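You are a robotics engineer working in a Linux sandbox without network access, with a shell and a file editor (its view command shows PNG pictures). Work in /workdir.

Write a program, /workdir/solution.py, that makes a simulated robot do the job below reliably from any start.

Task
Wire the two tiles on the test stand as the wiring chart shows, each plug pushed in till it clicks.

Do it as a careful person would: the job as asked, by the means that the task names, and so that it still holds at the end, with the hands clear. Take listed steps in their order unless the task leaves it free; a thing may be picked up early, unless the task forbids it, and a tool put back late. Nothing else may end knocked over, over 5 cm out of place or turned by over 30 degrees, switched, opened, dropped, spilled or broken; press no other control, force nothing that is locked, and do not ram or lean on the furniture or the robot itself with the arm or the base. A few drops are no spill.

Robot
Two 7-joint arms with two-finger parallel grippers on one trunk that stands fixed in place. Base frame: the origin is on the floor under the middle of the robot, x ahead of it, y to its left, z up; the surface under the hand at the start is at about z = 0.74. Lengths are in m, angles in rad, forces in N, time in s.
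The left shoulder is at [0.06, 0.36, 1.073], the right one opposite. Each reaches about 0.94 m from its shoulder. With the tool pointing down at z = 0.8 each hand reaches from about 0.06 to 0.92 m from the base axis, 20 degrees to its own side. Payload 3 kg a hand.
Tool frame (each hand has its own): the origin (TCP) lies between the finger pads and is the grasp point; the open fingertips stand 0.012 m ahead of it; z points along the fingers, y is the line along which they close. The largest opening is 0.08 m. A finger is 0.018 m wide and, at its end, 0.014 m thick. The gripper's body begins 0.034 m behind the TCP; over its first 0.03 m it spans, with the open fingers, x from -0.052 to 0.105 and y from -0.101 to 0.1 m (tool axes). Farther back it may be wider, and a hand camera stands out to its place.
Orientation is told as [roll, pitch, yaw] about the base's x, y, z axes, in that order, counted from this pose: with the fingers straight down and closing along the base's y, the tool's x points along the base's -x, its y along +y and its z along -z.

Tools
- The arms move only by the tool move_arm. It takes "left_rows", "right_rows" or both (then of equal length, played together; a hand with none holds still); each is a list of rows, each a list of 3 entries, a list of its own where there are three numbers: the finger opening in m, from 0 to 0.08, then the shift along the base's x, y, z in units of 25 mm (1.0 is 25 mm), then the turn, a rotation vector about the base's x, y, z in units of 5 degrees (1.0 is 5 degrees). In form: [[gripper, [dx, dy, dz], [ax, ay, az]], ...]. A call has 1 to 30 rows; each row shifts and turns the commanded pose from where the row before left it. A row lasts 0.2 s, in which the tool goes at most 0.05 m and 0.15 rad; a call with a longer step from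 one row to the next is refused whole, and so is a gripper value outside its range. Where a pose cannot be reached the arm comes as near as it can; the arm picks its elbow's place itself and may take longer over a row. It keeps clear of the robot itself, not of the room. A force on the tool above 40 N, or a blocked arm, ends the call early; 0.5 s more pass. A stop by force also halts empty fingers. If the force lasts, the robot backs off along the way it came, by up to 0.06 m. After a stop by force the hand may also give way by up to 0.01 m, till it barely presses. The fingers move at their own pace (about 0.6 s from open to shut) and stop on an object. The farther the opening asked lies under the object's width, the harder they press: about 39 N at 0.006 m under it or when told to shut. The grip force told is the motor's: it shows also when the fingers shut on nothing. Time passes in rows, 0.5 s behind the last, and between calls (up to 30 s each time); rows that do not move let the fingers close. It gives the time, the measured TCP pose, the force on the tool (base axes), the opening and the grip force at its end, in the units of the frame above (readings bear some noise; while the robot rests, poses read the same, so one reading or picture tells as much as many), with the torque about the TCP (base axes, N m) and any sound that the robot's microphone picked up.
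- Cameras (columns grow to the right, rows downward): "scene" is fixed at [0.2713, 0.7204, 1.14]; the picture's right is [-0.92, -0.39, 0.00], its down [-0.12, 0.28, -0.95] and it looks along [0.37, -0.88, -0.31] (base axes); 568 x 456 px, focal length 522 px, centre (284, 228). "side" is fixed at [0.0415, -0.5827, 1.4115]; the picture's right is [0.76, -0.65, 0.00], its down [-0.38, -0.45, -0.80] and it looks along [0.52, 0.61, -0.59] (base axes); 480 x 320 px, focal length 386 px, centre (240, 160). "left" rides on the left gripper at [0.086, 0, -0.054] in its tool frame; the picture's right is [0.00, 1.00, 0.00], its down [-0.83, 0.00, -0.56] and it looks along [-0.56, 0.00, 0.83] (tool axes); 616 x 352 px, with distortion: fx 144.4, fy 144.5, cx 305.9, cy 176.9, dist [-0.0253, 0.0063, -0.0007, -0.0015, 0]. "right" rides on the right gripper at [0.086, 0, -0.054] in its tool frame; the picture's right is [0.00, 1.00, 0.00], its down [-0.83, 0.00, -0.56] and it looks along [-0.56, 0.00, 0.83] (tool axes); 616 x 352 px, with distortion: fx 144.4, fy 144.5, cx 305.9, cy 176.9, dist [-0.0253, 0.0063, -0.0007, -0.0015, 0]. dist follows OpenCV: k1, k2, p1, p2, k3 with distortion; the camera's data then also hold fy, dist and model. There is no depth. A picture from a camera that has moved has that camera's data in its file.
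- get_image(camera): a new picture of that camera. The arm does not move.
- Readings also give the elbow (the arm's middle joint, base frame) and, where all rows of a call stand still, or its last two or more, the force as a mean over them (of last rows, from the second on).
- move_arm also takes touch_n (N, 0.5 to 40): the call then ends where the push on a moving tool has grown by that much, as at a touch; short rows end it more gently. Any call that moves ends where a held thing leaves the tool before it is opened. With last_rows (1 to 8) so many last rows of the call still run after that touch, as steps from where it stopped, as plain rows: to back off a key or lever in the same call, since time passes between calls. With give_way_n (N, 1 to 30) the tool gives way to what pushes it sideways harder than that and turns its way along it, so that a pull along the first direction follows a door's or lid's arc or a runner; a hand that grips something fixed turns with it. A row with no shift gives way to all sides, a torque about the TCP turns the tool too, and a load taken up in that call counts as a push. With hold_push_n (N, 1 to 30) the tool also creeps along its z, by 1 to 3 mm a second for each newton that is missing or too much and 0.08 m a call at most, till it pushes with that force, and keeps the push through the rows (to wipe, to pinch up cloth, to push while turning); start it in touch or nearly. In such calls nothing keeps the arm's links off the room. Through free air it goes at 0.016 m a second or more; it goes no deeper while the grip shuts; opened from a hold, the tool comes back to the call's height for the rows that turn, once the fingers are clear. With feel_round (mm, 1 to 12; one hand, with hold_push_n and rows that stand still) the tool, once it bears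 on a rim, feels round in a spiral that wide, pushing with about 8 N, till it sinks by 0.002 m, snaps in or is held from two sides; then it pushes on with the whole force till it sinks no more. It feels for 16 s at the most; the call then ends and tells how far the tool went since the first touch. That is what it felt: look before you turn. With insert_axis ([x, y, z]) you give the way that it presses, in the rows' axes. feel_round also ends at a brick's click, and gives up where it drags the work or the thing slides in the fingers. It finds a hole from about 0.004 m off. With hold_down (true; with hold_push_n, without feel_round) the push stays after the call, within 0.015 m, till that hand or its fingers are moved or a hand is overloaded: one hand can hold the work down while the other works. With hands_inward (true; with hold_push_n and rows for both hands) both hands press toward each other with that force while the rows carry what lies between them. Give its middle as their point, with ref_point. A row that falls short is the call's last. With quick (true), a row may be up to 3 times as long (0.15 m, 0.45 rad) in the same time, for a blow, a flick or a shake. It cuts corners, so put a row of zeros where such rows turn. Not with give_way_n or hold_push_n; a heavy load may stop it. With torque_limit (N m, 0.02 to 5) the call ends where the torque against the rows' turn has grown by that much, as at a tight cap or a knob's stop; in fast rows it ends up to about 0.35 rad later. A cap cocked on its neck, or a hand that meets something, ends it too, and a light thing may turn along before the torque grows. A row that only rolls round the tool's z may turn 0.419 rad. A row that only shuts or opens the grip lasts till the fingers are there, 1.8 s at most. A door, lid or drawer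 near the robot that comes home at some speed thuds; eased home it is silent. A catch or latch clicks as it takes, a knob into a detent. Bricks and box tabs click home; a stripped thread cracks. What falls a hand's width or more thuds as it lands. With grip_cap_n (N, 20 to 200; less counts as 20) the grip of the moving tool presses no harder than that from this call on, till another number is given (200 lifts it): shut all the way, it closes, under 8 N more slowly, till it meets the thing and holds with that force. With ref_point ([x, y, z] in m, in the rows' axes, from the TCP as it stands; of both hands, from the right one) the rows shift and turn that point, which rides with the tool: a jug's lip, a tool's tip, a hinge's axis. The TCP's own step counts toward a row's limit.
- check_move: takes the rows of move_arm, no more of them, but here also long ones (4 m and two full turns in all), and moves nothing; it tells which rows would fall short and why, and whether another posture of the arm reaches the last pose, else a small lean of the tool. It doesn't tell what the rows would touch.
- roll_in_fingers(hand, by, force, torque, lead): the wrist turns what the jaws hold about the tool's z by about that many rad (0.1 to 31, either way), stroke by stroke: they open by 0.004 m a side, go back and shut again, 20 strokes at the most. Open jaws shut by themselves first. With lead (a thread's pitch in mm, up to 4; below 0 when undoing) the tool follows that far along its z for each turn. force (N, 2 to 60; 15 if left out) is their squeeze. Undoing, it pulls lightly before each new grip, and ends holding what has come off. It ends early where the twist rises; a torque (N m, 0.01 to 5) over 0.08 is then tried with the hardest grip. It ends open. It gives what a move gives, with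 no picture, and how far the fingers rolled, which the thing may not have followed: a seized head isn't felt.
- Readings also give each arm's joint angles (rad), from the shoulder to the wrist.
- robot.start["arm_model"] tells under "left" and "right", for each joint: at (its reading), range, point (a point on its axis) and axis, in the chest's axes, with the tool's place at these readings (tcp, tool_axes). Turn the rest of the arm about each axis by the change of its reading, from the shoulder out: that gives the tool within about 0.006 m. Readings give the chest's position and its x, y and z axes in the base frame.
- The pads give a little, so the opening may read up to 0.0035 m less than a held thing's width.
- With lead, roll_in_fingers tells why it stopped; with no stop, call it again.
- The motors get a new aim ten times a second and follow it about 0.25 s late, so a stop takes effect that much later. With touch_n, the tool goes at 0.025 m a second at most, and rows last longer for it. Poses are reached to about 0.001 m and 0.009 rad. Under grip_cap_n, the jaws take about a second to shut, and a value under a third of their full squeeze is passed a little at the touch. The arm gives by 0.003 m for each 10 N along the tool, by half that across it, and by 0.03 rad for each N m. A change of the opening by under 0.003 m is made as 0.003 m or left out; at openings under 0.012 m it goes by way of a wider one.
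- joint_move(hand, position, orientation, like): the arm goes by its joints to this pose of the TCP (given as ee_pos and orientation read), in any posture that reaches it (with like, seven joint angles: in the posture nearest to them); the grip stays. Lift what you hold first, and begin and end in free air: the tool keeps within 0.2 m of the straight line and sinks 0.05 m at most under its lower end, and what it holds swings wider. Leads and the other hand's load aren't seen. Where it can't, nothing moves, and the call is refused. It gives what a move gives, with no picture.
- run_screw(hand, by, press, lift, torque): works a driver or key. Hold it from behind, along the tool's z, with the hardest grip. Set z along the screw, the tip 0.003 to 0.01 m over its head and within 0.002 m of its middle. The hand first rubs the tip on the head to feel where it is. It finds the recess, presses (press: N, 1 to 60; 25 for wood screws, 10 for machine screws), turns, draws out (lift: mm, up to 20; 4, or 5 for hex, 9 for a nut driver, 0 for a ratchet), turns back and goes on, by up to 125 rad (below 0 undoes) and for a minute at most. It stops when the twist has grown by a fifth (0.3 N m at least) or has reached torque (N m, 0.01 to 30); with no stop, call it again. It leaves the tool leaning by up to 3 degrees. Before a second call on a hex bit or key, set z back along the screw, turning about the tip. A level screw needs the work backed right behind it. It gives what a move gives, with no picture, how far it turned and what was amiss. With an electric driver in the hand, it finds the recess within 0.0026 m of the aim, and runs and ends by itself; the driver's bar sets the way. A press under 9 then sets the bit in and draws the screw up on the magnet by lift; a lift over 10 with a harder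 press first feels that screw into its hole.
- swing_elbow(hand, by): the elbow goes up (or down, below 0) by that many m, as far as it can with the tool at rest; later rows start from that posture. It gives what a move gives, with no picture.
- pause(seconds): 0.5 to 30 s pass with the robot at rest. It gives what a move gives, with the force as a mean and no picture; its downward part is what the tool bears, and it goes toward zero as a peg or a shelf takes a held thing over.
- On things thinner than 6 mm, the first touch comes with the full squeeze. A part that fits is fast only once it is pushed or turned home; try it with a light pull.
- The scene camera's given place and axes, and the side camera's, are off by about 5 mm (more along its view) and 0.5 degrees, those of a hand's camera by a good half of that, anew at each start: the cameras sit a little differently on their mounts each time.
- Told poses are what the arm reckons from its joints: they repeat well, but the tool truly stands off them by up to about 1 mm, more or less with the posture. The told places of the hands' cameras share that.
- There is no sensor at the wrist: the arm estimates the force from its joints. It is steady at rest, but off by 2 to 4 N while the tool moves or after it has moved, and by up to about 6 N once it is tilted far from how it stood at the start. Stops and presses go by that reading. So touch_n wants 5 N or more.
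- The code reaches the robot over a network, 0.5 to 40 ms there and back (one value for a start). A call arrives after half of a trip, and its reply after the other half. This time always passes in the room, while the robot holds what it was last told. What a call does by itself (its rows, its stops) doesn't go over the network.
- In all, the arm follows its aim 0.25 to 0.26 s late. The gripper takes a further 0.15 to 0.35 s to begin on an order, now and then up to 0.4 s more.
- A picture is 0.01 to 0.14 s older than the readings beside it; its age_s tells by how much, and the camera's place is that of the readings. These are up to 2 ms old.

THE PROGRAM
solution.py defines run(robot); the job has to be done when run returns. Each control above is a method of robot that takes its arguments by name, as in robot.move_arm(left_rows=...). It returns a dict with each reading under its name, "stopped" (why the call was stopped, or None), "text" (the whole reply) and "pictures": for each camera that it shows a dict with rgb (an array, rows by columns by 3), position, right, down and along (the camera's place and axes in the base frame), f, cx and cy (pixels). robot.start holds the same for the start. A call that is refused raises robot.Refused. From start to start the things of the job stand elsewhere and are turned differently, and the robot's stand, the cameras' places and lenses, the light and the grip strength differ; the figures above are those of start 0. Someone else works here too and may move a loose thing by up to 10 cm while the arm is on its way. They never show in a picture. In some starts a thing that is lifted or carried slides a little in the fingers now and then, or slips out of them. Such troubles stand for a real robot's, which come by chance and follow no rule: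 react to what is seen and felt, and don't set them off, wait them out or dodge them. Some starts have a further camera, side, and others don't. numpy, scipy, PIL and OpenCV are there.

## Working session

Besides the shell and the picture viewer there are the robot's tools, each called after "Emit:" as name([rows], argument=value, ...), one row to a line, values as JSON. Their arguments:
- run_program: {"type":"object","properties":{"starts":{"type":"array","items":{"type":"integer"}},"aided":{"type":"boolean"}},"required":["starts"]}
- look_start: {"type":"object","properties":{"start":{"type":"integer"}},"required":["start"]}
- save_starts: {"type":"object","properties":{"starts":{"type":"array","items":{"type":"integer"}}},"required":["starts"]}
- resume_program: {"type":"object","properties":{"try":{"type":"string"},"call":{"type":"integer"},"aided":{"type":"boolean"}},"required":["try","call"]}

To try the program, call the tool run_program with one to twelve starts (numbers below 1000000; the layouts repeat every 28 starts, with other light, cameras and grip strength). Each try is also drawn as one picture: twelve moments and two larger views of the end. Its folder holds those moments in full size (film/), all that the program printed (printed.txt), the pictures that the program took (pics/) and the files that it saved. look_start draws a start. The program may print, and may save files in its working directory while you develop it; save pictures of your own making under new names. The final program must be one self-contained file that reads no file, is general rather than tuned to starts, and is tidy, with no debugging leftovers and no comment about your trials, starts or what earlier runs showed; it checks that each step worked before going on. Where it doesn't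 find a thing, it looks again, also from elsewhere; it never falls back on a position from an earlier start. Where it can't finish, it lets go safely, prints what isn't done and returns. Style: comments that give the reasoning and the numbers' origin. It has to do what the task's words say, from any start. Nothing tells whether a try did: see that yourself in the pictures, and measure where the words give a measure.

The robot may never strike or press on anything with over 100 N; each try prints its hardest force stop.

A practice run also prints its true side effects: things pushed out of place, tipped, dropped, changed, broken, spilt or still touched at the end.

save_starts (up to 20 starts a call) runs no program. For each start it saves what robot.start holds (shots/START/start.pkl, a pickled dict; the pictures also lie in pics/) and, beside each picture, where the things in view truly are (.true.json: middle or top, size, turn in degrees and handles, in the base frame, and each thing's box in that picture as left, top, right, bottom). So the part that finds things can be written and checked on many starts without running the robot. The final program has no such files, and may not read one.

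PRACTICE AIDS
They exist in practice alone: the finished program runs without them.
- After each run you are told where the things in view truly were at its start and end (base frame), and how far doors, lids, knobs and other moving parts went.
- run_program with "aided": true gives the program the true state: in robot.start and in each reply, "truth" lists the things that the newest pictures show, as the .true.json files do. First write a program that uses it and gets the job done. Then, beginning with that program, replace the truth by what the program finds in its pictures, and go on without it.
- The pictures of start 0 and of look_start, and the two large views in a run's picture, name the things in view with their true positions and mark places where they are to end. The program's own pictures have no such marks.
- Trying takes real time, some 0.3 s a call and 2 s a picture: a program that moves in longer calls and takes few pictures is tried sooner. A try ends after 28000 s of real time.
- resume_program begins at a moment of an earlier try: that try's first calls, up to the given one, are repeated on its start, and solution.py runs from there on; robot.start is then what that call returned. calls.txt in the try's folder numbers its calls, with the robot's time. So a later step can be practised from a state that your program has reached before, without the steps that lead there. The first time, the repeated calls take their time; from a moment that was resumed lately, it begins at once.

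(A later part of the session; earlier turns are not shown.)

```bash
cd /workdir; cat -n src/job.py | sed -n 1,290p
```

```text
     1	
     2	FREE_AIR = TABLE + 0.19
     3	CARRY = TABLE + 0.122
     4	SKIM = TABLE + 0.035
     5	GRIP = np.array([-0.004, 0, 0.0085])
     6	OPEN = 0.028
     7	TUG = 9
     8	ROOM = 0.022
     9	
    10	
    11	def at_height(pose, z):
    12	    return np.r_[pose[0][:2], z], pose[1]
    13	
    14	
    15	Grip = namedtuple("Grip", "slew tilt opening")
    16	
    17	
    18	def grip_pose(plug, grip):
    19	    tilt = np.clip(grip.tilt + plug.pitch * np.cos(grip.slew), -rad(25), rad(27))
    20	    return plug.centre + plug.axes @ turn(UP * grip.slew) @ GRIP, leaning(plug.heading + grip.slew, tilt)
    21	
    22	
    23	def under_fingers(place, heading, opening, points):
    24	    ahead, aside, _ = ((points - place) @ turn(UP * heading)).T
    25	    return ((ahead > -0.012) & (ahead < 0.015) & (np.abs(aside) < opening / 2 + 0.016)).any()
    26	
    27	
    28	def hand_room(stand, pose, wired):
    29	    points = stand.local(pose[0] + HULL @ pose[1].T)
    30	    boxes = [((-0.25, -0.085, -1), (0.25, 0, 0.06))] + [((SOCKETS[s] - 0.008, 0, -1), (SOCKETS[s] + 0.008, 0.04, 0.007)) for s in wired]
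    31	    return min(np.linalg.norm(np.maximum(0, np.maximum(low - points, points - high)), axis=1).min() for low, high in np.array(boxes))
    32	
    33	
    34	def cord_room(stand, points, wired):
    35	    u, d, _ = np.moveaxis(stand.local(points), -1, 0)
    36	    room = np.ones_like(u)
    37	    for _, sockets in CHART:
    38	        ends = [SOCKETS[socket] for socket in sockets if socket in wired]
    39	        if len(ends) == 1:
    40	            room = np.minimum(room, np.hypot(u - ends[0], np.maximum(d - 0.1, 0)))
    41	        elif ends:
    42	            half = abs(ends[1] - ends[0]) / 2
    43	            depth = 0.85 * np.sqrt((CORD / 2) ** 2 - half ** 2 - 0.055 ** 2)
    44	            x, y = u - np.mean(ends), np.maximum(d - 0.04, 1e-6)
    45	            room = np.minimum(room, np.hypot(x, y) * (1 - 1 / np.hypot(x / half, y / depth)))
    46	    return room
    47	
    48	
    49	def short(value, least):
    50	    return np.maximum(0, least - value)
    51	
    52	
    53	class Scene:
    54	    """What one overview shows on the table."""
    55	
    56	    def __init__(self, view, leads):
    57	        self.view, self.leads = view, leads
    58	        self.loose = [plug for lead in leads for plug in lead.ends if not plug.socket]
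    59	
    60	    def plug_points(self, but=None):
    61	        return np.vstack([np.zeros(3)] + [plug.centre + FOOTPRINT @ plug.axes.T for plug in self.loose if plug is not but])
    62	
    63	    def cord_points(self, but=None):
    64	        return np.vstack([np.zeros(3)] + [lead.path_from(but)[6:] if but in lead.ends else lead.path for lead in self.leads])
    65	
    66	
    67	class Ground:
    68	    """Rates places on the table for one plug of a lead."""
    69	
    70	    def __init__(self, scene, stand, lead, plug, wired, toward):
    71	        self.scene, self.stand, self.plug, self.wired, self.toward = scene, stand, plug, wired, toward
    72	        self.path, self.partner = lead.path_from(plug), lead.partner(plug)
    73	        self.step = 0.002
    74	        points = lattice(stand.point(0, 0, LYING - SOCKET_HEIGHT), stand.right, -stand.inward, (-0.45, 0.45), (0, 0.27), self.step)
    75	        empty = (sum(scene.view.sample(colour, points - UP * 0.005) for colour in COLOURS) < 0.5).astype(np.uint8)
    76	        cv2.polylines(empty, [self.cells(self.path).round().astype(np.int32)], False, 1, 6)
    77	        cv2.circle(empty, self.cells(plug.centre).round().astype(int).tolist(), 12, 1, -1)
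    78	        self.gaps = cv2.distanceTransform(empty, cv2.DIST_L2, 5) * self.step
    79	        self.places = points[::5, ::5].reshape(-1, 3)
    80	
    81	    def cells(self, points):
    82	        return (self.stand.local(points)[..., :2] + (0.45, 0)) / self.step
    83	
    84	    def gap(self, points):
    85	        return map_coordinates(self.gaps, self.cells(np.atleast_2d(points)).T[::-1], order=1, mode="nearest")
    86	
    87	    def fault(self, places):
    88	        u, d, _ = self.stand.local(places).T
    89	        span = np.linalg.norm(places - self.partner.centre, axis=1)
    90	        fault = 20 * (short(cord_room(self.stand, places, self.wired), 0.04) + short(d, 0.095) + short(0.33, np.abs(u)))
    91	        fault += 3 * short(0.16, d) + 5 * short(self.gap(places), 0.035) + np.linalg.norm(places - self.toward, axis=1)
    92	        return fault + (20 * short(0.25, span) if self.partner.socket else 3 * short(span, 0.07) + short(0.2, span))
    93	
    94	    def spots(self):
    95	        faults, spots = self.fault(self.places), []
    96	        for _ in range(4):
    97	            spots.append(self.places[faults.argmin()])
    98	            faults[np.linalg.norm(self.places - spots[-1], axis=1) < 0.045] = np.inf
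    99	        return spots
   100	
   101	    def drags(self, seated):
   102	        drags, (_, d, _) = [], self.stand.local(self.places).T
   103	        for k in range(3, min(len(self.path) - 10, 36), 2):
   104	            point, trail = self.path[k], 0.024 + (k + 1) * STRIDE
   105	            rest = np.r_[self.path[:max(k - 8, 0)], self.path[k + 8:]]
   106	            gap = min(self.gap(point)[0], np.linalg.norm(rest - point, axis=1).min())
   107	            offsets = self.plug.centre - self.places
   108	            distances = np.linalg.norm(offsets, axis=1)
   109	            faults = self.fault(self.places + offsets * np.minimum(1, trail / np.maximum(distances, 1e-6))[:, None])
   110	            faults += 0.3 * np.linalg.norm(self.places - point, axis=1) + 20 * short(d, 0.08) + short(distances, trail + 0.02) * 20
   111	            faults += 20 * sum(short(cord_room(self.stand, point + share * (self.places - point), seated), 0.015) for share in (0.3, 0.6, 1))
   112	            if self.partner.socket:
   113	                tail = self.partner.centre - 0.024 * self.stand.inward
   114	                faults += 40 * short(CORD - k * STRIDE - 0.025, np.linalg.norm(self.places - tail, axis=1))
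   115	            fault = faults.min() + 40 * short(cord_room(self.stand, point, seated), ROOM) + 15 * short(gap, 0.025) + 0.5 * trail
   116	            fault += 8 * short(0.09, trail) * bool(self.partner.socket)
   117	            course = self.path[k - 2] - self.path[k + 2]
   118	            drags.append((fault, point, np.arctan2(course[1], course[0]), self.places[faults.argmin()]))
   119	        return [drag[1:] for drag in sorted(drags, key=lambda drag: drag[0])]
   120	
   121	    def rakes(self, seated):
   122	        stand, rakes = self.stand, []
   123	        things = np.vstack([self.scene.plug_points(), self.scene.cord_points()])
   124	        gain = 0.14 - stand.local(self.plug.centre)[1]
   125	        if gain < 0.015 or np.cos(self.plug.heading - stand.heading) > np.cos(rad(45)):
   126	            return []
   127	        for k, point in enumerate([self.plug.centre - 0.008 * self.plug.axes[:, 0], *self.path[:17:4]]):
   128	            u, d, _ = stand.local(point)
   129	            starts = [stand.point(u, d - back) for back in np.arange(0.018, 0.05, 0.004)]
   130	            start = next((p for p in starts if not under_fingers(p - 0.003 * stand.inward, stand.heading, 0.004, things)), None)
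   131	            goal = stand.point(u, min(d + gain - 0.015 + 0.015 * k, 0.22))
   132	            if start is not None and cord_room(stand, np.linspace(start, goal, 6), seated).min() > 0.02:
   133	                rakes.append((start, goal))
   134	        return rakes
   135	
   136	
   137	class Job:
   138	    def __init__(self, robot):
   139	        self.robot, readings = robot, dict(robot.start)
   140	        self.left, self.right = self.hands = [Hand(robot, readings, name) for name in ("left", "right")]
   141	        self.stand, self.seated = None, set()
   142	        self.strangers, self.tried, self.askew = [], [], 0
   143	
   144	    def other(self, hand):
   145	        return self.right if hand is self.left else self.left
   146	
   147	    def nearer_first(self, point):
   148	        return sorted(self.hands, key=lambda hand: -hand.side * point[1])
   149	
   150	    def start_with(self, hand, *poses):
   151	        self.other(hand).park()
   152	        hand.travel(*poses)
   153	
   154	    def empty_sockets(self):
   155	        return [name for name in SOCKETS if name not in self.seated]
   156	
   157	    # --- the stand
   158	
   159	    def locate_stand(self):
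   160	        for place in ((0.5, 0.05, 0.98), (0.5, -0.12, 0.98), (0.42, 0.18, 1.0), (0.56, -0.02, 1.02)):
   161	            hand = self.nearer_first(place)[0]
   162	            self.start_with(hand, (np.array(place), leaning(0, rad(10))))
   163	            TAG('pic', 'survey')
   164	            score, stand = search_stand(hand.look())
   165	            if score > 6 and all(self.calibrate(each, stand) for each in (hand, self.other(hand))):
   166	                self.stand = hand.stand
   167	                return
   168	        raise Setback("the test stand was not found")
   169	
   170	    def calibrate(self, hand, stand):
   171	        places = [(0.12, 0.08, 0.13, 0, 10), (0.1, 0.06, 0.08, 0, 0), (0.06, 0.10, 0.06, -25, 23)]
   172	        if not self.seated:
   173	            places += [(0.06, 0.05, 0.02, 0, 23), (0.16, 0.05, 0.02, 0, 23)]
   174	        places += [(0.16, 0.10, 0.06, 25, 23)]
   175	
   176	        def pose(u, d, h, heading, tilt):
   177	            return stand.point(-hand.side * u, d, h), leaning(stand.heading - hand.side * rad(heading), rad(tilt))
   178	
   179	        def sightings():
   180	            return [sighting for view in views for sighting in sight_sockets(view, stand, self.empty_sockets())]
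   181	
   182	        self.start_with(hand, *[pose(*place) for place in places])
   183	        views, expected = [], len(self.empty_sockets())
   184	        for place in places:
   185	            hand.reach(pose(*place))
   186	            TAG('pic', 'cal')
   187	            views.append(hand.look())
   188	            if len(views) == 2:
   189	                if len(sightings()) < expected / 2:
   190	                    return False
   191	                stand, _ = fit_stand(stand, sightings(), 0.02)
   192	        for _ in range(2):
   193	            stand, miss = fit_stand(stand, sightings(), 0.02, None if hand.stand else hand.lens)
   194	        TAG('cal', hand.name, len(sightings()), round(miss, 2), stand.origin, stand.heading, hand.lens.error)
   195	        if miss < 0.6:
   196	            hand.stand = stand
   197	        return miss < 0.6
   198	
   199	    def overview(self, u):
   200	        pose = self.stand.point(u, 0.125, 0.13), leaning(self.stand.heading, rad(-10))
   201	        hand = self.nearer_first(pose[0])[0]
   202	        self.start_with(hand, pose)
   203	        TAG('pic', 'over')
   204	        view = hand.look()
   205	        sightings = sight_sockets(view, hand.stand, SOCKETS)
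   206	        in_sight = [name for name in self.empty_sockets() if abs(SOCKETS[name] - u) < 0.25]
   207	        shift = np.linalg.norm(fit_stand(hand.stand, sightings, 0.01)[0].origin - hand.stand.origin) if sightings else 0
   208	        if shift > 0.007 or (not sightings and len(in_sight) > 4):
   209	            self.stand = None
   210	            raise Setback("the test stand has moved")
   211	        self.seated -= {name for _, name, _ in sightings}
   212	        return view
   213	
   214	    # --- which plug next
   215	
   216	    def find_lead(self, colour, link):
   217	        middle, best = np.mean([SOCKETS[socket] for socket in link]), None
   218	        outward, focus = -1 if middle < -0.01 else 1, middle * (1.8 if colour == "red" else 0.6)
   219	        for offset in (0, 0.13 * outward, -0.13 * outward, 0.24 * outward):
   220	            u = np.clip(focus + offset, -0.32, 0.32)
   221	            view = self.overview(u)
   222	            leads = find_leads(view, self.stand, colour, self.seated, self.strangers)
   223	            begun = self.seated & set(link)
   224	            fitting = [lead for lead in leads if {lead.ends[1].socket} - {None} == begun]
   225	            if not fitting:
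   226	                continue
   227	            lead = max(fitting, key=lambda lead: outward * self.across(lead))
   228	            doubt = short(30, lead.cost) + short(lead.margin, CLEAR_MARGIN) + 200 * short(0.16, abs(self.across(lead) - u))
   229	            if not best or doubt < best[0]:
   230	                best = doubt, view, lead, [other for other in leads if other is not lead]
   231	            if doubt == 0:
   232	                break
   233	        if not best:
   234	            raise Setback(f"no {colour} lead was found")
   235	        _, view, lead, others = best
   236	        return Scene(view, [lead] + others + find_leads(view, self.stand, OTHER[colour], self.seated))
   237	
   238	    def across(self, lead):
   239	        return np.mean([self.stand.local(plug.centre)[0] for plug in lead.ends])
   240	
   241	    def tries(self, point):
   242	        return sum(np.linalg.norm((point - old)[:2]) < 0.012 for old in self.tried)
   243	
   244	    def grips(self, scene, plug, wired, ways=((0, TILT),)):
   245	        if cord_room(self.stand, plug.centre, wired) < ROOM or self.tries(plug.centre) > 1:
   246	            return []
   247	        plugs, cords, rated = scene.plug_points(but=plug), scene.cord_points(but=plug), []
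   248	        for (rank, (flip, tilt)), slew, play in product(enumerate(ways), rad([0, 12, -12, 24, -24, 36, -36]), (0.013, 0.006)):
   249	            grip = Grip(flip + slew, tilt, WIDTH[plug.colour] / np.cos(slew) + 0.018 * abs(np.tan(slew)) + play)
   250	            pose = grip_pose(plug, grip)
   251	            fingers = pose[0], plug.heading + grip.slew, grip.opening
   252	            if not under_fingers(*fingers, plugs) and hand_room(self.stand, pose, wired) > 0.005:
   253	                rated.append((abs(slew) + 0.1 * rank + 0.15 * (play < 0.01) + 0.5 * under_fingers(*fingers, cords), grip))
   254	        return [grip for _, grip in sorted(rated)[:8]]
   255	
   256	    def first_end(self, lead, link):
   257	        ends = sorted(lead.ends, key=lambda plug: self.stand.local(plug.centre)[0])
   258	
   259	        def trouble(i, j):
   260	            u, partner = SOCKETS[link[j]], ends[1 - i]
   261	            span = np.linalg.norm(self.stand.point(u, 0.04) - partner.centre + 0.024 * partner.axes[:, 0])
   262	            aside = (self.stand.local(partner.centre)[0] - u) * (1 - 2 * i)
   263	            return short(0.17, span) + 1.5 * short(aside, 0.07) + 0.04 * (i != j) + 0.05 * abs(self.stand.local(ends[i].centre)[0] - u)
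   264	
   265	        i, j = min(product((0, 1), repeat=2), key=lambda choice: trouble(*choice))
   266	        return ends[i], link[j], ends[1 - i], link[1 - j]
   267	
   268	    def advance(self, colour, link, tidy):
   269	        scene = self.find_lead(colour, link)
   270	        lead, *others = scene.leads
   271	        TAG('lead', link[0], [self.where(p) for p in lead.ends], round(lead.cost), round(lead.margin), len(others))
   272	
   273	        def ground(lead, plug, wired, socket=None):
   274	            return Ground(scene, self.stand, lead, plug, wired, self.stand.point(SOCKETS[socket], 0.1, LYING - SOCKET_HEIGHT) if socket else plug.centre)
   275	
   276	        after = self.seated | set(link)
   277	        for other in others if tidy else []:
   278	            for plug in (end for end in other.ends if not end.socket):
   279	                if cord_room(self.stand, plug.centre, link) < ROOM or (self.grips(scene, plug, self.seated) and not self.grips(scene, plug, after)):
   280	                    earlier = {s for c, sockets in CHART for s in sockets if COLOURS.index(c) < COLOURS.index(plug.colour)}
   281	                    if self.shift(ground(other, plug, after | earlier)):
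   282	                        return
   283	        if lead.ends[1].socket:
   284	            plug, (socket,) = lead.ends[0], set(link) - self.seated
   285	            sure = lead.margin >= CLEAR_MARGIN
   286	        else:
   287	            plug, socket, partner, second = self.first_end(lead, link)
   288	            if tidy and not self.grips(scene, partner, self.seated | {socket}) and self.shift(ground(lead, partner, self.seated | {socket}, second)):
   289	                return
   290	            self.strangers, sure = [end for end in scene.loose if end is not plug and (end is not partner or lead.margin < CLEAR_MARGIN)], True
```

```bash
cd /workdir; cat -n src/job.py | sed -n 290,570p; cat src/dev.py build.sh
```

```text
   290	            self.strangers, sure = [end for end in scene.loose if end is not plug and (end is not partner or lead.margin < CLEAR_MARGIN)], True
   291	        site = ground(lead, plug, self.seated, socket)
   292	        onward = [self.stage(socket), (self.stand.point(SOCKETS[socket], 0.017, GRIP[2]), leaning(self.stand.heading, TILT))]
   293	        for grip, hand in product(self.grips(scene, plug, self.seated), self.nearer_first(plug.centre + self.stand.point(SOCKETS[socket]))):
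   294	            if sure and hand.side * SOCKETS[socket] <= 0 and hand.can_follow(self.course(grip_pose(plug, grip), onward)):
   295	                return self.connect(hand, site, grip, socket, onward)
   296	        if not self.shift(site):
   297	            self.tried.clear()
   298	            raise Setback("neither hand can get at the plug or its cord")
   299	
   300	    # --- handling
   301	
   302	    def course(self, grip, onward):
   303	        (u, d, _), height = self.stand.local(grip[0]), max(onward[0][0][2], grip[0][2])
   304	        return [at_height(grip, FREE_AIR), grip, at_height(grip, height), at_height((self.stand.point(u, max(d, 0.05)), grip[1]), height), *onward]
   305	
   306	    def close_in(self, hand, ground, grip):
   307	        plug = ground.plug
   308	        lying = hand.stand.origin[2] - SOCKET_HEIGHT + LYING
   309	        hand.reach(at_height(grip_pose(plug, grip), TABLE + 0.14))
   310	        TAG('pic', 'above')
   311	        above = hand.look()
   312	        flat = found = fit_plug(Plug(plug.colour, np.r_[plug.centre[:2], lying], plug.heading), [above], (0.01, 0.01, 0, 0.3, 0))
   313	        if found.likeness < 0.75:
   314	            ray = ground.scene.view.camera()[0] - plug.centre
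   315	            guesses = [Plug(plug.colour, plug.centre + ray * rise / ray[2], plug.heading) for rise in (0.012, 0.024, 0.036)]
   316	            found = likeliest([flat] + [fit_plug(guess, [ground.scene.view, above], (0.01, 0.01, 0.01, 0.3, 0.3)) for guess in guesses])
   317	        TAG('fit', self.where(found), round((found.centre[2] - lying) * 1e3), round(found.likeness, 2))
   318	        if found.likeness < 0.6:
   319	            raise Setback("the plug is not where it was seen")
   320	        hand.reach((grip_pose(found, grip)[0] + UP * 0.05, hand.pose[1]), touch_n=TUG)
   321	        TAG('pic', 'near')
   322	        near = hand.look()
   323	        if found is flat:
   324	            found = flat = fit_plug(flat, [near], (0.004, 0.004, 0, 0.3, 0), close=True)
   325	        guesses = [found, Plug(plug.colour, found.centre + UP * 0.006, found.heading, found.pitch - 0.4)]
   326	        found = likeliest(fit_plug(guess, [above, near], (0.006, 0.003, 0.006, 0.2, 0.3), close=True) for guess in guesses)
   327	        TAG('fit', self.where(found), round((found.centre[2] - lying) * 1e3, 1), round(np.degrees(found.pitch)), round(found.likeness, 2), round(flat.likeness, 2))
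   328	        if abs(found.pitch) < rad(5) and found.centre[2] < lying + 0.003:
   329	            found = flat
   330	        if found.likeness < 0.6:
   331	            raise Setback("the plug is not where it was seen")
   332	        return found
   333	
   334	    def pick(self, hand, ground, grip, onward):
   335	        TAG('pick', hand.name, self.where(ground.plug), np.degrees(grip[:2]), round(grip[2] * 1e3))
   336	        self.tried.append(ground.plug.centre)
   337	        self.start_with(hand, *self.course(grip_pose(ground.plug, grip), onward))
   338	        hand.opening = grip.opening
   339	        plug = self.close_in(hand, ground, grip)
   340	        pose = grip_pose(plug, grip)
   341	        if hand_room(self.stand, pose, self.seated) < 0.002:
   342	            raise Setback("the plug lies too near the stand")
   343	        hand.reach((pose[0] + UP * 0.025, pose[1]), pose, touch_n=TUG)
   344	        hand.grip(0)
   345	        TAG('width', hand.read('width'), (hand.pose[0] - pose[0]) * 1e3, hand.read('force'))
   346	        if not -0.0015 < hand.read("width") - WIDTH[plug.colour] < 0.0025:
   347	            raise Setback("the fingers did not close on the plug alone")
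   348	        pose = hand.pose
   349	        held = (plug.centre - pose[0]) @ pose[1] * (1, 0, 1)
   350	        stopped = all(hand.holding and hand.move(*self.course(hand.pose, onward[:1])[2:], touch_n=TUG) for _ in range(2))
   351	        if not hand.holding:
   352	            raise Setback("the plug slipped out of the fingers")
   353	        if stopped:
   354	            TAG('tug', hand.read('force'), self.stand.local(hand.pose[0]) * 1e3)
   355	            self.put_down(hand, pose)
   356	            raise Setback("a cord is caught")
   357	        return held
   358	
   359	    def put_down(self, hand, pose):
   360	        for _ in range(3):
   361	            hand.move(at_height(pose, hand.pose[0][2]), (pose[0] + UP * 0.002, pose[1]), touch_n=TUG)
   362	            if np.linalg.norm(hand.pose[0] - pose[0]) < 0.025 or not hand.holding:
   363	                break
   364	        self.let_go(hand)
   365	
   366	    def let_go(self, hand):
   367	        hand.grip(max(hand.opening, hand.read("width") + 0.008))
   368	        hand.move(at_height(hand.pose, FREE_AIR))
   369	
   370	    def shift(self, ground):
   371	        return self.carry(ground) or self.rake(ground) or self.drag(ground)
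   372	
   373	    def carry(self, ground):
   374	        plug = ground.plug
   375	        grips = self.grips(ground.scene, plug, self.seated, list(product((0, np.pi), (TILT, 0))))
   376	        for grip, spot, hand in product(grips, ground.spots(), self.nearer_first(plug.centre)):
   377	            swing = np.clip(wrap(self.stand.heading - plug.heading - np.arctan(np.tan(grip.slew))), -rad(100), rad(100))
   378	            start, goal = grip_pose(plug, grip), grip_pose(Plug(plug.colour, spot, plug.heading + swing), grip)
   379	            way = between(self.course(start, [at_height(goal, SKIM)])[3], at_height(goal, SKIM), 0.02, 0.2)
   380	            free = all(hand_room(self.stand, pose, self.seated) > 0.005 and cord_room(self.stand, pose[0], self.seated) > 0.015 for pose in way)
   381	            onward = [at_height(goal, SKIM if free and self.stand.local(start[0])[1] > 0.03 else CARRY), goal]
   382	            if hand_room(self.stand, goal, self.seated) > 0.005 and hand.can_follow(self.course(start, onward)):
   383	                TAG('shift', self.where(plug), (self.stand.local(spot) * 1e3)[:2], round(np.degrees(swing)), onward[0][0][2] == SKIM)
   384	                self.pick(hand, ground, grip, onward)
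   385	                self.put_down(hand, goal)
   386	                return True
   387	
   388	    def stroke(self, start, goal, axes, lift):
   389	        for hand in self.nearer_first(start):
   390	            low = hand.stand.origin[2] - SOCKET_HEIGHT + 0.012 + 0.0035 * (axes[2, 2] > -0.99)
   391	            poses = [at_height((p, axes), z) for p, z in ((start, FREE_AIR), (start, low), (start, low + lift), (goal, low + lift), (goal, low + lift / 3))]
   392	            if not self.tries(start) and min(hand_room(self.stand, pose, self.seated) for pose in poses[1:]) > 0.004 and hand.can_follow(poses):
   393	                return hand, poses
   394	
   395	    def touch_down(self, hand, poses, opening):
   396	        self.tried.append(poses[1][0])
   397	        self.start_with(hand, *poses)
   398	        hand.opening = opening
   399	        hand.reach(at_height(poses[1], TABLE + 0.08), touch_n=TUG)
   400	        hand.move(poses[1], touch_n=6)
   401	
   402	    def rake(self, ground):
   403	        for start, goal in ground.rakes(self.seated):
   404	            if stroke := self.stroke(start, goal, leaning(self.stand.heading, TILT), 0):
   405	                hand, poses = stroke
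   406	                TAG('rake', hand.name, self.where(ground.plug), (self.stand.local(start) * 1e3)[:2], (self.stand.local(goal) * 1e3)[:2])
   407	                self.touch_down(hand, poses, 0.004)
   408	                stopped = hand.move(poses[3], touch_n=TUG)
   409	                TAG('cord', stopped, (hand.pose[0] - poses[3][0]) * 1e3, hand.read('force'))
   410	                hand.move((hand.pose[0] + 0.012 * self.stand.inward + 0.005 * UP, hand.pose[1]), touch_n=TUG)
   411	                hand.move(at_height(hand.pose, FREE_AIR))
   412	                return True
   413	
   414	    def drag(self, ground):
   415	        plugs = ground.scene.plug_points()
   416	        for (start, heading, goal), flip in product(ground.drags(self.seated), (0, np.pi)):
   417	            heading = self.stand.heading + np.arctan(np.tan(heading - self.stand.heading)) + flip
   418	            if not under_fingers(start, heading, 0.024, plugs) and (stroke := self.stroke(start, goal, leaning(heading, 0), 0.01)):
   419	                hand, poses = stroke
   420	                TAG('drag', hand.name, self.where(ground.plug), (self.stand.local(start) * 1e3)[:2], (self.stand.local(goal) * 1e3)[:2], round(np.degrees(heading)))
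   421	                self.touch_down(hand, poses, 0.024)
   422	                hand.grip(0)
   423	                TAG('cord', hand.read('width'), (hand.pose[0] - poses[1][0]) * 1e3, hand.read('force'))
   424	                if not hand.holding:
   425	                    raise Setback("the fingers missed the cord")
   426	                hand.move(*poses[2:], touch_n=TUG)
   427	                hand.grip(0.016)
   428	                self.let_go(hand)
   429	                return True
   430	
   431	    # --- plugging in
   432	
   433	    def stage(self, socket, aside=0.0):
   434	        return at_height((self.stand.point(SOCKETS[socket] + aside, 0.05), leaning(self.stand.heading, TILT)), CARRY)
   435	
   436	    def connect(self, hand, ground, grip, socket, onward):
   437	        aside = 0.025 * np.sign(self.stand.local(ground.partner.centre)[0] - SOCKETS[socket])
   438	        held = self.pick(hand, ground, grip, [self.stage(socket, aside), *onward])
   439	        holder, held_down = self.other(hand), False
   440	        try:
   441	            for attempt, search in enumerate(((0, 0), (0, 0), (0, 0.002), (0, -0.002), (0.002, 0), (-0.002, 0))):
   442	                nose, axes = self.take_aim(hand, ground.plug.colour, held, 1 if attempt % 2 else 0.5)
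   443	                if not held_down:
   444	                    hand.reach(self.stage(socket))
   445	                    held_down = True
   446	                    self.hold_stand(holder, socket)
   447	                front = hand.stand.point(SOCKETS[socket] + search[0], 0.005, search[1]) - axes @ nose, axes
   448	                if self.push_home(hand, front, *((22, 36) if attempt else (15, 30))):
   449	                    self.seated.add(socket)
   450	                    self.tried, self.askew = [], 0
   451	                    hand.grip(0.026)
   452	                    hand.move((hand.pose[0] + UP * 0.06 - self.stand.inward * 0.015, hand.pose[1]))
   453	                    return
   454	                aside = -aside
   455	                hand.reach(self.stage(socket, aside), touch_n=TUG)
   456	            raise Setback("the plug does not go in")
   457	        finally:
   458	            if held_down:
   459	                holder.move(at_height(holder.pose, FREE_AIR + 0.04))
   460	            if hand.holding:
   461	                hand.move(self.stage(socket), touch_n=2 * TUG)
   462	                holder.park()
   463	                goals = [grip_pose(Plug(None, spot, hand.stand.heading), Grip(0, TILT, 0)) for spot in ground.spots()]
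   464	                self.put_down(hand, next((goal for goal in goals if hand.can_follow([hand.pose, goal])), goals[0]))
   465	
   466	    def take_aim(self, hand, colour, held, trust):
   467	        TAG('pic', 'stage')
   468	        view, (place, axes) = hand.look(), hand.pose
   469	        sightings = sight_sockets(view, hand.stand, self.empty_sockets())
   470	        if sightings:
   471	            old = hand.stand
   472	            hand.stand, _ = fit_stand(hand.stand, sightings, 0.002)
   473	            TAG('restand', len(sightings), old.local(hand.stand.origin) * 1e3, np.degrees(hand.stand.heading - old.heading))
   474	        expected = Plug(colour, place + axes @ held, hand.stand.heading)
   475	        plug = fit_plug(expected, [view], (0.001, 0.002, 0.003, 0, 0.2), close=True, pale=True)
   476	        slid = (plug.centre - expected.centre) @ expected.axes
   477	        TAG('held', colour, (expected.centre - place) @ expected.axes * 1e3, slid * 1e3, np.degrees(plug.pitch), round(plug.likeness, 2))
   478	        if plug.likeness < 0.5 or not -rad(8) < plug.pitch < rad(5) or np.abs(slid).max() > 0.005:
   479	            self.askew += 1
   480	            if self.askew % 3:
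   481	                raise Setback("the plug sits askew in the fingers")
   482	            slid, trust = np.zeros(3), 0
   483	        plug = Plug(colour, expected.centre + expected.axes @ (slid * (trust, 1, trust)), expected.heading, trust * plug.pitch)
   484	        return (plug.centre + TIP[colour] * plug.axes[:, 0] - place) @ axes, leaning(plug.heading, np.clip(TILT - plug.pitch, rad(21), rad(28)))
   485	
   486	    def hold_stand(self, holder, socket):
   487	        u = np.clip(SOCKETS[socket] - holder.side * 0.22, -0.225, 0.225)
   488	        heading = self.stand.heading - holder.side * rad(60)
   489	        top, axes = holder.stand.point(u, -0.013, 0.076), leaning(heading, rad(30))
   490	        holder.travel((top + UP * 0.1 - along(heading) * 0.04, axes), (top, axes))
   491	        holder.opening = 0
   492	        holder.reach((top + UP * 0.005, axes))
   493	        holder.play([STILL])
   494	        rest = holder.read("force")[2]
   495	        for _ in range(6):
   496	            missing = 24 - (holder.read("force")[2] - rest)
   497	            if missing < 4:
   498	                return
   499	            holder.nudge(-UP * min(0.005, missing * 0.00028))
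   500	        if missing > 10:
   501	            TAG('hold', missing)
   502	            self.stand = None
   503	            raise Setback("the stand is not under the holding hand")
   504	
   505	    def push_home(self, hand, front, shallow, deep):
   506	        inward = hand.stand.inward
   507	        hand.reach((front[0] + UP * 0.015 - inward * 0.004, front[1]), front, touch_n=TUG)
   508	        hand.move(front)
   509	        TAG('pic', 'front'); DEV and hand.look()
   510	        rest, hand.clicked, trace = hand.read("force"), False, ''
   511	        for step in [0.005] * 2 + [0.002] * 14:
   512	            stopped = hand.nudge(inward * step)
   513	            force, depth = (rest - hand.read("force")) @ inward, (hand.pose[0] - front[0]) @ inward - 0.005
   514	            trace += ' %.0f:%.0f' % (depth * 1e3, force)
   515	            if hand.clicked or stopped or force > (shallow if depth < 0.003 else deep):
   516	                break
   517	        TAG('push', hand.clicked, stopped, trace, 'tcp d %.1f' % (hand.stand.local(hand.pose[0])[1] * 1e3))
   518	        if not stopped:
   519	            hand.nudge(-inward * max(0, force - 4) * 0.00036)
   520	        if not hand.clicked:
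   521	            hand.move((front[0] - inward * 0.004, front[1]))
   522	        return hand.clicked
   523	
   524	    def where(self, p):
   525	        l = self.stand.local(p.centre); return '%s(%.0f %.0f h%.0f)' % (p.colour[0], l[0] * 1e3, l[1] * 1e3, np.degrees(wrap(p.heading - self.stand.heading)))
   526	
   527	    # --- the whole job
   528	
   529	    def attempt(self, what, step, *arguments):
   530	        try:
   531	            if not self.stand:
   532	                self.locate_stand()
   533	            step(*arguments)
   534	            return True
   535	        except (Setback, self.robot.Refused) as setback:
   536	            TAG('SETBACK', str(setback)[:200])
   537	            DEV or print(f"{what}: {setback}")
   538	            for hand in self.hands:
   539	                if hand.pose[0][2] < FREE_AIR - 0.01:
   540	                    self.let_go(hand)
   541	            return False
   542	
   543	    def unwired(self):
   544	        return [(colour, link) for colour, link in CHART if not set(link) <= self.seated]
   545	
   546	    def work(self):
   547	        for _ in range(2):
   548	            for colour, link in self.unwired():
   549	                rival_begun = any(c == colour and other != link and self.seated & set(other) for c, other in self.unwired())
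   550	                for step in range(0 if rival_begun and not self.seated & set(link) else 16):
   551	                    if not set(link) <= self.seated:
   552	                        self.attempt(" - ".join(link), self.advance, colour, link, step < 7)
   553	            for u in (-0.1, 0.1):
   554	                self.attempt("last look", self.overview, u)
   555	            if not self.unwired():
   556	                break
   557	        for hand in self.hands:
   558	            hand.park()
   559	        missing = [" - ".join(link) for _, link in self.unwired()]
   560	        print("Not wired: " + "; ".join(missing) if missing else "All four leads clicked home.")
   561	
   562	
   563	def run(robot):
   564	    Job(robot).work()

import pickle
DEV = True
LOG = []
def TAG(*a): LOG.append(('tag', a, None))
class Spy:
    """dev only: logs every call"""
    def __init__(s, r): s._r = r; s.start = r.start; s.Refused = r.Refused; LOG.append(('start', {}, r.start))
    def __getattr__(s, n):
        def f(**k):
            out = getattr(s._r, n)(**k); LOG.append((n, k, out))
            return out
        return f
_run = run
def run(robot):
    np.set_printoptions(precision=4, suppress=True, linewidth=220)
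    try: _run(Spy(robot))
    finally: pickle.dump(LOG, open('log.pkl', 'wb'))
cd /workdir && cat src/motion.py src/things.py src/vision.py src/hand.py src/job.py src/dev.py > solution.py && python3 -c "import solution"
```

```bash
cd /workdir; cat src/vision.py
```

```text
from collections import namedtuple
from itertools import combinations, product
from scipy.ndimage import map_coordinates
from scipy.optimize import least_squares

COLOURS = ("yellow", "red")
OTHER = {"yellow": "red", "red": "yellow"}
SOCKET_COLOUR = {name: "red" if "5V" in name else "yellow" for name in SOCKETS}
SOCKET_HEIGHT = 0.062
LYING = 0.007


def ramp(x, zero, one):
    return np.clip((x - zero) / (one - zero), 0, 1)


def distance_to(mask):
    return cv2.distanceTransform((~mask).astype(np.uint8), cv2.DIST_L2, 5)


def white_of(rgb):
    logs = np.log(rgb.reshape(-1, 3).astype(np.float32) + 4)
    tints, bright, cast = logs - logs.mean(1, keepdims=True), logs.mean(1), np.zeros(3, np.float32)
    tints = tints[(bright > np.median(bright)) & (logs.max(1) < np.log(254))]
    for width in (0.2, 0.12, 0.08):
        grey = tints[np.abs(tints - cast).max(1) < width]
        if len(grey):
            cast = np.median(grey, 0)
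    return np.exp(cast)


class Lens:
    def __init__(self, picture, tool):
        axes = Rotation.from_matrix([picture["right"], picture["down"], picture["along"]]).as_matrix()
        self.place, self.axes = (np.array(picture["position"]) - tool[0]) @ tool[1], axes @ tool[1]
        self.error = np.zeros(6)
        self.focal = np.array([picture["f"], picture.get("fy", picture["f"])])
        self.middle = np.array([picture["cx"], picture["cy"]])
        self.dist = np.array(picture.get("dist", np.zeros(5)), float)
        self.white = white_of(picture["rgb"])


class View:
    def __init__(self, rgb, lens, tool):
        self.lens, self.tool = lens, tool
        self.rgb = rgb / lens.white
        r, g, b = np.log(self.rgb + 4).transpose(2, 0, 1)
        self.maps = {"red": ramp(r - g - 0.6 * np.maximum(g - b - 0.2, 0), 0.05, 0.35),
                     "yellow": ramp(np.minimum(r, g) - b, 0.3, 0.75) * ramp(r - g, 0.65, 0.45),
                     "warmth": self.rgb[..., 0] - self.rgb[..., 2]}

    def outline(self, colour, pale):
        hue, warmth = self.maps[colour], self.maps["warmth"]
        if pale:
            r, g, b = np.log(self.rgb + 12).transpose(2, 0, 1)
            hue = {"red": ramp(r - g - 0.6 * np.maximum(g - b - 0.15, 0), 0.04, 0.16),
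                   "yellow": ramp(np.minimum(r, g) - b, 0.17, 0.32) * ramp(r - g, 0.55, 0.35)}[colour]
        full = np.maximum(cv2.dilate(cv2.GaussianBlur(warmth, (0, 0), 0.7), np.ones((5, 5))), 10)
        return np.maximum(np.minimum(hue, ramp(warmth / full, 0.225, 0.725)), cv2.erode(hue, np.ones((5, 5))))

    def camera(self):
        (p, R), lens = self.tool, self.lens
        return p + R @ (lens.place + lens.error[:3]), turn(lens.error[3:]) @ lens.axes @ R.T

    def project(self, points):
        place, axes = self.camera()
        seen = (points - place) @ axes.T
        flat = seen[..., :2] / np.maximum(seen[..., 2:], 1e-4)
        x, y = np.moveaxis(np.clip(flat, -3, 3), -1, 0)
        k1, k2, p1, p2, k3 = self.lens.dist
        r = x * x + y * y
        scale = 1 + r * (k1 + r * (k2 + r * k3))
        bent = np.stack([x * scale + 2 * p1 * x * y + p2 * (r + 2 * x * x), y * scale + p1 * (r + 2 * y * y) + 2 * p2 * x * y], -1)
        return np.where(np.abs(flat) < 3, bent * self.lens.focal + self.lens.middle, -99)

    def rays(self, pixels):
        flat = cv2.undistortPoints(((pixels - self.lens.middle) / self.lens.focal)[:, None], np.eye(3), self.lens.dist)[:, 0]
        rays = np.c_[flat, np.ones(len(flat))] @ self.camera()[1]
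        return rays / np.linalg.norm(rays, axis=1)[:, None]

    def sample(self, colour, points):
        return map_coordinates(self.maps[colour], np.moveaxis(self.project(points), -1, 0)[::-1], order=1)

    def shows(self, points, border=8):
        pixels = self.project(points)
        return ((pixels > border) & (pixels < np.array(self.maps["red"].shape[::-1]) - border)).all(-1)


def lattice(origin, a, b, span_a, span_b, step):
    A, B = np.meshgrid(np.arange(*span_a, step), np.arange(*span_b, step))
    return origin + A[..., None] * a + B[..., None] * b


def search_stand(view):
    step = 0.002
    points = lattice(UP * (TABLE + SOCKET_HEIGHT), along(0), along(np.pi / 2), (0.35, 1.1), (-0.65, 0.65), step)
    spots = {}
    for colour in COLOURS:
        image = view.sample(colour, points)
        spots[colour] = np.tanh(2.5 * (cv2.GaussianBlur(image, (0, 0), 0.006 / step) - cv2.GaussianBlur(image, (0, 0), 0.03 / step)))
    best = (0, None)
    for heading in rad(np.arange(-30, 31)):
        right = along(heading - np.pi / 2)
        score = sum(np.roll(spots[SOCKET_COLOUR[name]], -np.round(u * right[1::-1] / step).astype(int), (0, 1)) for name, u in SOCKETS.items())
        if score.max() > best[0]:
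            best = (score.max(), Stand(points.reshape(-1, 3)[score.argmax()], heading))
    return best


def socket_pattern(colour):
    x, y = np.abs(np.meshgrid(*[(np.arange(64) - 31.5) * 0.5] * 2))
    if colour == "red":
        shape = (np.hypot(x, y) < 12) & (np.hypot(x, y) > 3)
    else:
        shape = (np.maximum(x, y) < 12) & ((x > 6.5) | (y > 4.5))
    return cv2.GaussianBlur(shape.astype(np.float32), (0, 0), 1.5)


def sight_sockets(view, stand, names):
    sightings, step, slack = [], 0.0005, 28
    for name in names:
        middle, colour = stand.point(SOCKETS[name]), SOCKET_COLOUR[name]
        if not view.shows(middle, 15):
            continue
        span = (-(31.5 + slack) * step, (32 + slack) * step)
        match = cv2.matchTemplate(view.sample("warmth", lattice(middle, stand.right, UP, span, span, step)), socket_pattern(colour), cv2.TM_CCOEFF_NORMED)
        y, x = np.unravel_index(match.argmax(), match.shape)
        if match[y, x] > 0.84 and 0 < x < 2 * slack and 0 < y < 2 * slack:
            fine = [0.5 * (a - c) / (a - 2 * b + c - 1e-9) for a, b, c in (match[y, x - 1:x + 2], match[y - 1:y + 2, x])]
            sightings.append((view, name, view.project(middle + step * ((x + fine[0] - slack) * stand.right + (y + fine[1] - slack) * UP))))
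    return sightings


def fit_stand(stand, sightings, doubt, lens=None):
    by_view = {}
    for view, name, pixel in sightings:
        by_view.setdefault(view, []).append([SOCKETS[name], *pixel])

    def moved(x):
        return Stand(stand.origin + x[:3], stand.heading + x[3])

    def misses(x):
        if lens:
            lens.error = x[4:]
        guess = moved(x)
        return np.vstack([view.project(guess.origin + np.array(rows)[:, :1] * guess.right) - np.array(rows)[:, 1:] for view, rows in by_view.items()])

    spread = np.r_[doubt, doubt, min(doubt, 0.003), doubt * 4, [0.003] * 3 + [0.006] * 3 if lens else []]
    x = least_squares(lambda x: np.r_[misses(x).ravel() / 0.4, x / spread], np.zeros(len(spread)), x_scale=spread, loss="soft_l1").x
    return moved(x), np.median(np.linalg.norm(misses(x), axis=1))


def prism(length, width, height=None):
    if height:
        return np.diag([length, width, height]) / 2
    side = width * np.tan(np.pi / 8) / 2
    return np.array([[length / 2, 0, 0]] + [[0, side * np.cos(a), side * np.sin(a)] for a in np.arange(4) * np.pi / 4])


SOLIDS = {colour: [(0, body), (-0.019, prism(0.010, 0.007)), (-0.029, prism(0.010, 0.004))]
          for colour, body in (("yellow", prism(0.027, 0.0157, 0.0135)), ("red", prism(0.026, 0.0134)))}
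RADIUS = 0.005
TIP = {"yellow": 0.026, "red": 0.024}


def miss_distance(rays, offset, edges):
    triple = np.abs(rays @ np.cross(edges[:, None], np.vstack([offset, edges])).reshape(-1, 3).T).reshape(len(rays), len(edges), -1)
    sine = np.sqrt(np.maximum((edges ** 2).sum(1) - (rays @ edges.T) ** 2, 1e-12))
    return ((2 * triple[..., 0] - triple.sum(-1)) / sine).max(1)


class Patch:
    """The pixels of one view around a plug."""

    def __init__(self, view, plug, close, pale):
        corners = view.project(plug.centre + grid((-0.04, 0.028), (-0.018, 0.018), (-0.016, 0.016)) @ plug.axes.T)
        window = np.zeros(view.rgb.shape[:2], np.uint8)
        cv2.fillConvexPoly(window, cv2.convexHull(corners.round().astype(np.int32)), 1)
        rows, columns = np.nonzero(window)
        self.eye, axes = view.camera()
        self.pixel = (plug.centre - self.eye) @ axes[2] / view.lens.focal[0]
        image, weight, self.solids = view.outline(plug.colour, pale), 1 - view.maps[OTHER[plug.colour]], SOLIDS[plug.colour]
        if close:
            radius = RADIUS / self.pixel
            cord = (image > 0.5) & (distance_to(distance_to(image <= 0.5) > radius) > radius + 2)
            weight, self.solids = weight * (distance_to(cord) > 3), self.solids[:1]
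        self.rays, self.seen, self.weight = view.rays(np.c_[columns, rows].astype(float)), image[rows, columns], weight[rows, columns]

    def outside(self, plug):
        return np.min([miss_distance(self.rays, plug.centre + plug.axes[:, 0] * at - self.eye, edges @ plug.axes.T)
                       for at, edges in self.solids], 0) / self.pixel

    def misses(self, outside, blur):
        miss = 0.5 - 0.5 * np.tanh(outside / blur) - self.seen
        return self.weight * miss / np.sqrt(1 + (miss / 0.7) ** 2)

    def likeness(self, plug):
        outside = self.outside(plug)
        explained = (self.misses(np.inf, 1) ** 2).sum() - (self.misses(outside, 0.8) ** 2).sum()
        return explained / (0.3 * max(np.sqrt(self.weight[outside < 0] * 0.9 + 0.1).sum(), 1))


def fit_plug(plug, views, spread, close=False, pale=False):
    """spread: along, across, up, heading, pitch"""
    if not all(view.shows(plug.centre) for view in views):
        return Plug(plug.colour, plug.centre, plug.heading)
    patches = [Patch(view, plug, close, pale) for view in views]
    level, scale = turn(UP * plug.heading), np.diag(spread)[np.array(spread) > 0]

    def moved(y):
        x = y @ scale
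        return Plug(plug.colour, plug.centre + level @ x[:3], plug.heading + x[3], plug.pitch + x[4])

    def misses(y, blur):
        return np.concatenate([patch.misses(patch.outside(moved(y)), blur) for patch in patches] + [0.5 * y])

    y = np.zeros(len(scale))
    for blur in (2.5, 0.8):
        y = least_squares(misses, y, args=(blur,), ftol=1e-3, max_nfev=15).x
    found = moved(y)
    found.likeness = min(patch.likeness(found) for patch in patches)
    return found


def likeliest(plugs):
    return max(plugs, key=lambda plug: plug.likeness)


def find_plugs(view, stand, colour, seated):
    step, eye = 0.002, stand.local(view.camera()[0])
    points = lattice(stand.point(eye[0], 0, LYING - SOCKET_HEIGHT), stand.right, -stand.inward, (-0.36, 0.36), (-0.1, 0.36), step)
    u, d, h = np.moveaxis(stand.local(points), -1, 0)
    crossing = u + (eye[0] - u) * np.clip(d / (d - eye[1]), 0, 1)
    hidden = (d < 0.002) & (np.minimum(np.abs(u), np.abs(crossing)) < 0.25)
    high_u, high_d = (x + (e - x) * h / (h - eye[2]) for x, e in ((u, eye[0]), (d, eye[1])))
    for socket in seated:
        hidden |= (np.abs(high_u - SOCKETS[socket]) < 0.02) & (high_d > -0.015) & (high_d < 0.042)
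    image = view.sample(colour, points) * ~hidden
    covered = view.sample(OTHER[colour], points) * (cv2.GaussianBlur(image, (0, 0), 3) > 0.2)
    offsets = lattice(np.zeros(3), stand.right, -stand.inward, (-0.036, 0.037), (-0.036, 0.037), step)
    headings, scores = rad(np.arange(0, 360, 15)), []
    for heading in headings:
        a, b = offsets @ along(heading), np.abs(offsets @ along(heading + np.pi / 2))
        zones = [(1.0, (np.abs(a) < 0.012) & (b < 0.0055)), (-0.5, (np.abs(a) < 0.012) & (b > 0.012) & (b < 0.018)),
                 (-0.3, (a > 0.02) & (a < 0.028) & (b < 0.005)), (0.3, (a < -0.017) & (a > -0.034) & (b < 0.003))]
        kernels = [weight * zone / zone.sum() for weight, zone in zones]
        scores.append(cv2.filter2D(image, -1, sum(kernels)) + cv2.filter2D(covered, -1, 0.8 * kernels[0]))
    best, plugs = np.max(scores, 0) * view.shows(points, 12) * ~hidden, []
    for _ in range(8):
        cell = np.unravel_index(best.argmax(), best.shape)
        if best[cell] < 0.65:
            break
        heading = headings[np.argmax([score[cell] for score in scores])]
        both = [fit_plug(Plug(colour, points[cell], heading + flip), [view], (0.006, 0.006, 0, 0.4, 0)) for flip in (0, np.pi)]
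        plugs += both
        a, b = np.moveaxis(np.abs((points - points[cell]) @ turn(UP * heading)), -1, 0)[:2]
        best[(a < 0.03) & (b < 0.013)] = 0

    def outdone(plug, other):
        same_way = abs(wrap(plug.heading - other.heading)) < np.pi / 2
        return plug.near(other) and other.likeness > plug.likeness + (0 if same_way else 0.2)

    return [plug for plug in plugs if plug.likeness > 0.55 and not any(outdone(plug, other) for other in plugs)]


CORD = 0.305
STRIDE = 0.005


class Cords:
    """The cords of one colour in a view, as they appear on the table."""

    def __init__(self, view, colour):
        self.view, self.corner, self.step = view, view.camera()[0][:2] - (0.35, 0.6), 0.0015
        points = lattice(np.r_[self.corner, TABLE + 0.002], along(0), along(np.pi / 2), (0, 0.8), (0, 1.2), self.step)
        own, other = (cv2.GaussianBlur(view.sample(c, points), (0, 0), 1.2) for c in (colour, OTHER[colour]))
        self.doubt = 2 * np.minimum(np.clip(1 - own / 0.7, 0, 1), np.clip(1 - other, 0.4, 1))
        self.doubt[~view.shows(points, 2)] = 0.8

    def tail(self, plug):
        place = self.view.camera()[0]
        a, b = (place + (p - place) * (place[2] - TABLE - 0.002) / (place[2] - p[2]) for p in (plug.centre - plug.axes[:, 0] * s for s in (0.014, 0.024)))
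        return complex(*b[:2]), np.angle(complex(*(b - a)[:2]))

    def follow(self, plug):
        start, heading = self.tail(plug)
        places, headings, costs, stages = np.array([start]), np.array([heading]), np.zeros(1), []
        bends = rad(np.array([-34, -22, -14, -8, -4, 0, 4, 8, 14, 22, 34]))
        for _ in range(int(0.42 / STRIDE)):
            parents = np.repeat(np.arange(len(places)), len(bends))
            headings = (headings[:, None] + bends).ravel()
            places = places[parents] + STRIDE * np.exp(1j * headings)
            cells = np.array([places.imag - self.corner[1], places.real - self.corner[0]]) / self.step
            costs = (costs[:, None] + (bends / rad(15)) ** 2).ravel() + map_coordinates(self.doubt, cells, order=1, cval=2)
            order = np.argsort(costs)
            keys = np.array([cells[0] // 2, cells[1] // 2, headings % (2 * np.pi) // 0.15])[:, order].T @ [1e6, 1e2, 1]
            keep = order[np.sort(np.unique(keys, return_index=True)[1])[:400]]
            places, headings, costs = places[keep], headings[keep], costs[keep]
            stages.append((places, headings, costs, parents[keep]))
        return stages

    def join(self, stages, plug):
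        end, heading = self.tail(plug)
        length, slack = (0.35, 0.03) if plug.socket else (CORD, 0.015)
        best = (np.inf, 0, 0)
        for k, (places, headings, costs, _) in enumerate(stages):
            total = costs + np.abs(places - end) / 0.002 + (wrap(headings - heading - np.pi) / 0.4) ** 2 + (((k + 1) * STRIDE - length) / slack) ** 2
            best = min(best, (total.min(), k, total.argmin()))
        cost, k, i = best
        path = []
        for places, _, _, parents in stages[k::-1]:
            path.append([places[i].real, places[i].imag, TABLE + 0.002])
            i = parents[i]
        return cost, np.array(path[::-1])


class Lead:
    def __init__(self, ends, path, cost):
        self.ends, self.path, self.cost, self.margin = ends, path, cost, np.inf

    def apart_from(self, other):
        return not any(a.near(b) for a in self.ends for b in other.ends)

    def partner(self, plug):
        return self.ends[plug is self.ends[0]]

    def path_from(self, plug):
        return self.path if plug is self.ends[0] else self.path[::-1]


UNSEEN = 60
CLEAR_MARGIN = 8


def find_leads(view, stand, colour, seated, before=()):
    links = [set(sockets) for c, sockets in CHART if c == colour and not set(sockets) <= seated]
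    if not links:
        return []
    cords, loose = Cords(view, colour), find_plugs(view, stand, colour, seated)
    fixed = [Plug(colour, stand.point(SOCKETS[socket], 0.016), stand.heading, socket=socket) for link in links for socket in link & seated]
    leads = []
    for plug in loose:
        stages = cords.follow(plug)
        unmoved = max([np.exp(-(np.linalg.norm(plug.centre - old.centre) / 0.007) ** 2 - (wrap(plug.heading - old.heading) / rad(6)) ** 2) for old in before] + [0])
        for end in loose + fixed:
            if not end.near(plug):
                cost, path = cords.join(stages, end)
                cost += 40 * sum(max(0, 0.9 - p.likeness) for p in (plug, end) if not p.socket) + 12 * unmoved * bool(end.socket)
                if cost < UNSEEN:
                    leads.append(Lead((plug, end), path, cost))
    choices = [[]] + [[lead] for lead in leads]
    if len(links) == 2:
        choices += [[a, b] for a, b in combinations(leads, 2) if a.apart_from(b)]
    choices = [c for c in choices if sum(not lead.ends[1].socket for lead in c) <= len(links) - len(fixed)]

    def total(choice):
        return sum(lead.cost - UNSEEN for lead in choice)

    best = min(choices, key=total)
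    for lead in best:
        rivals = [c for c in choices if not any(set(other.ends) == set(lead.ends) for other in c)]
        lead.margin = min(map(total, rivals)) - total(best)
    return best
```

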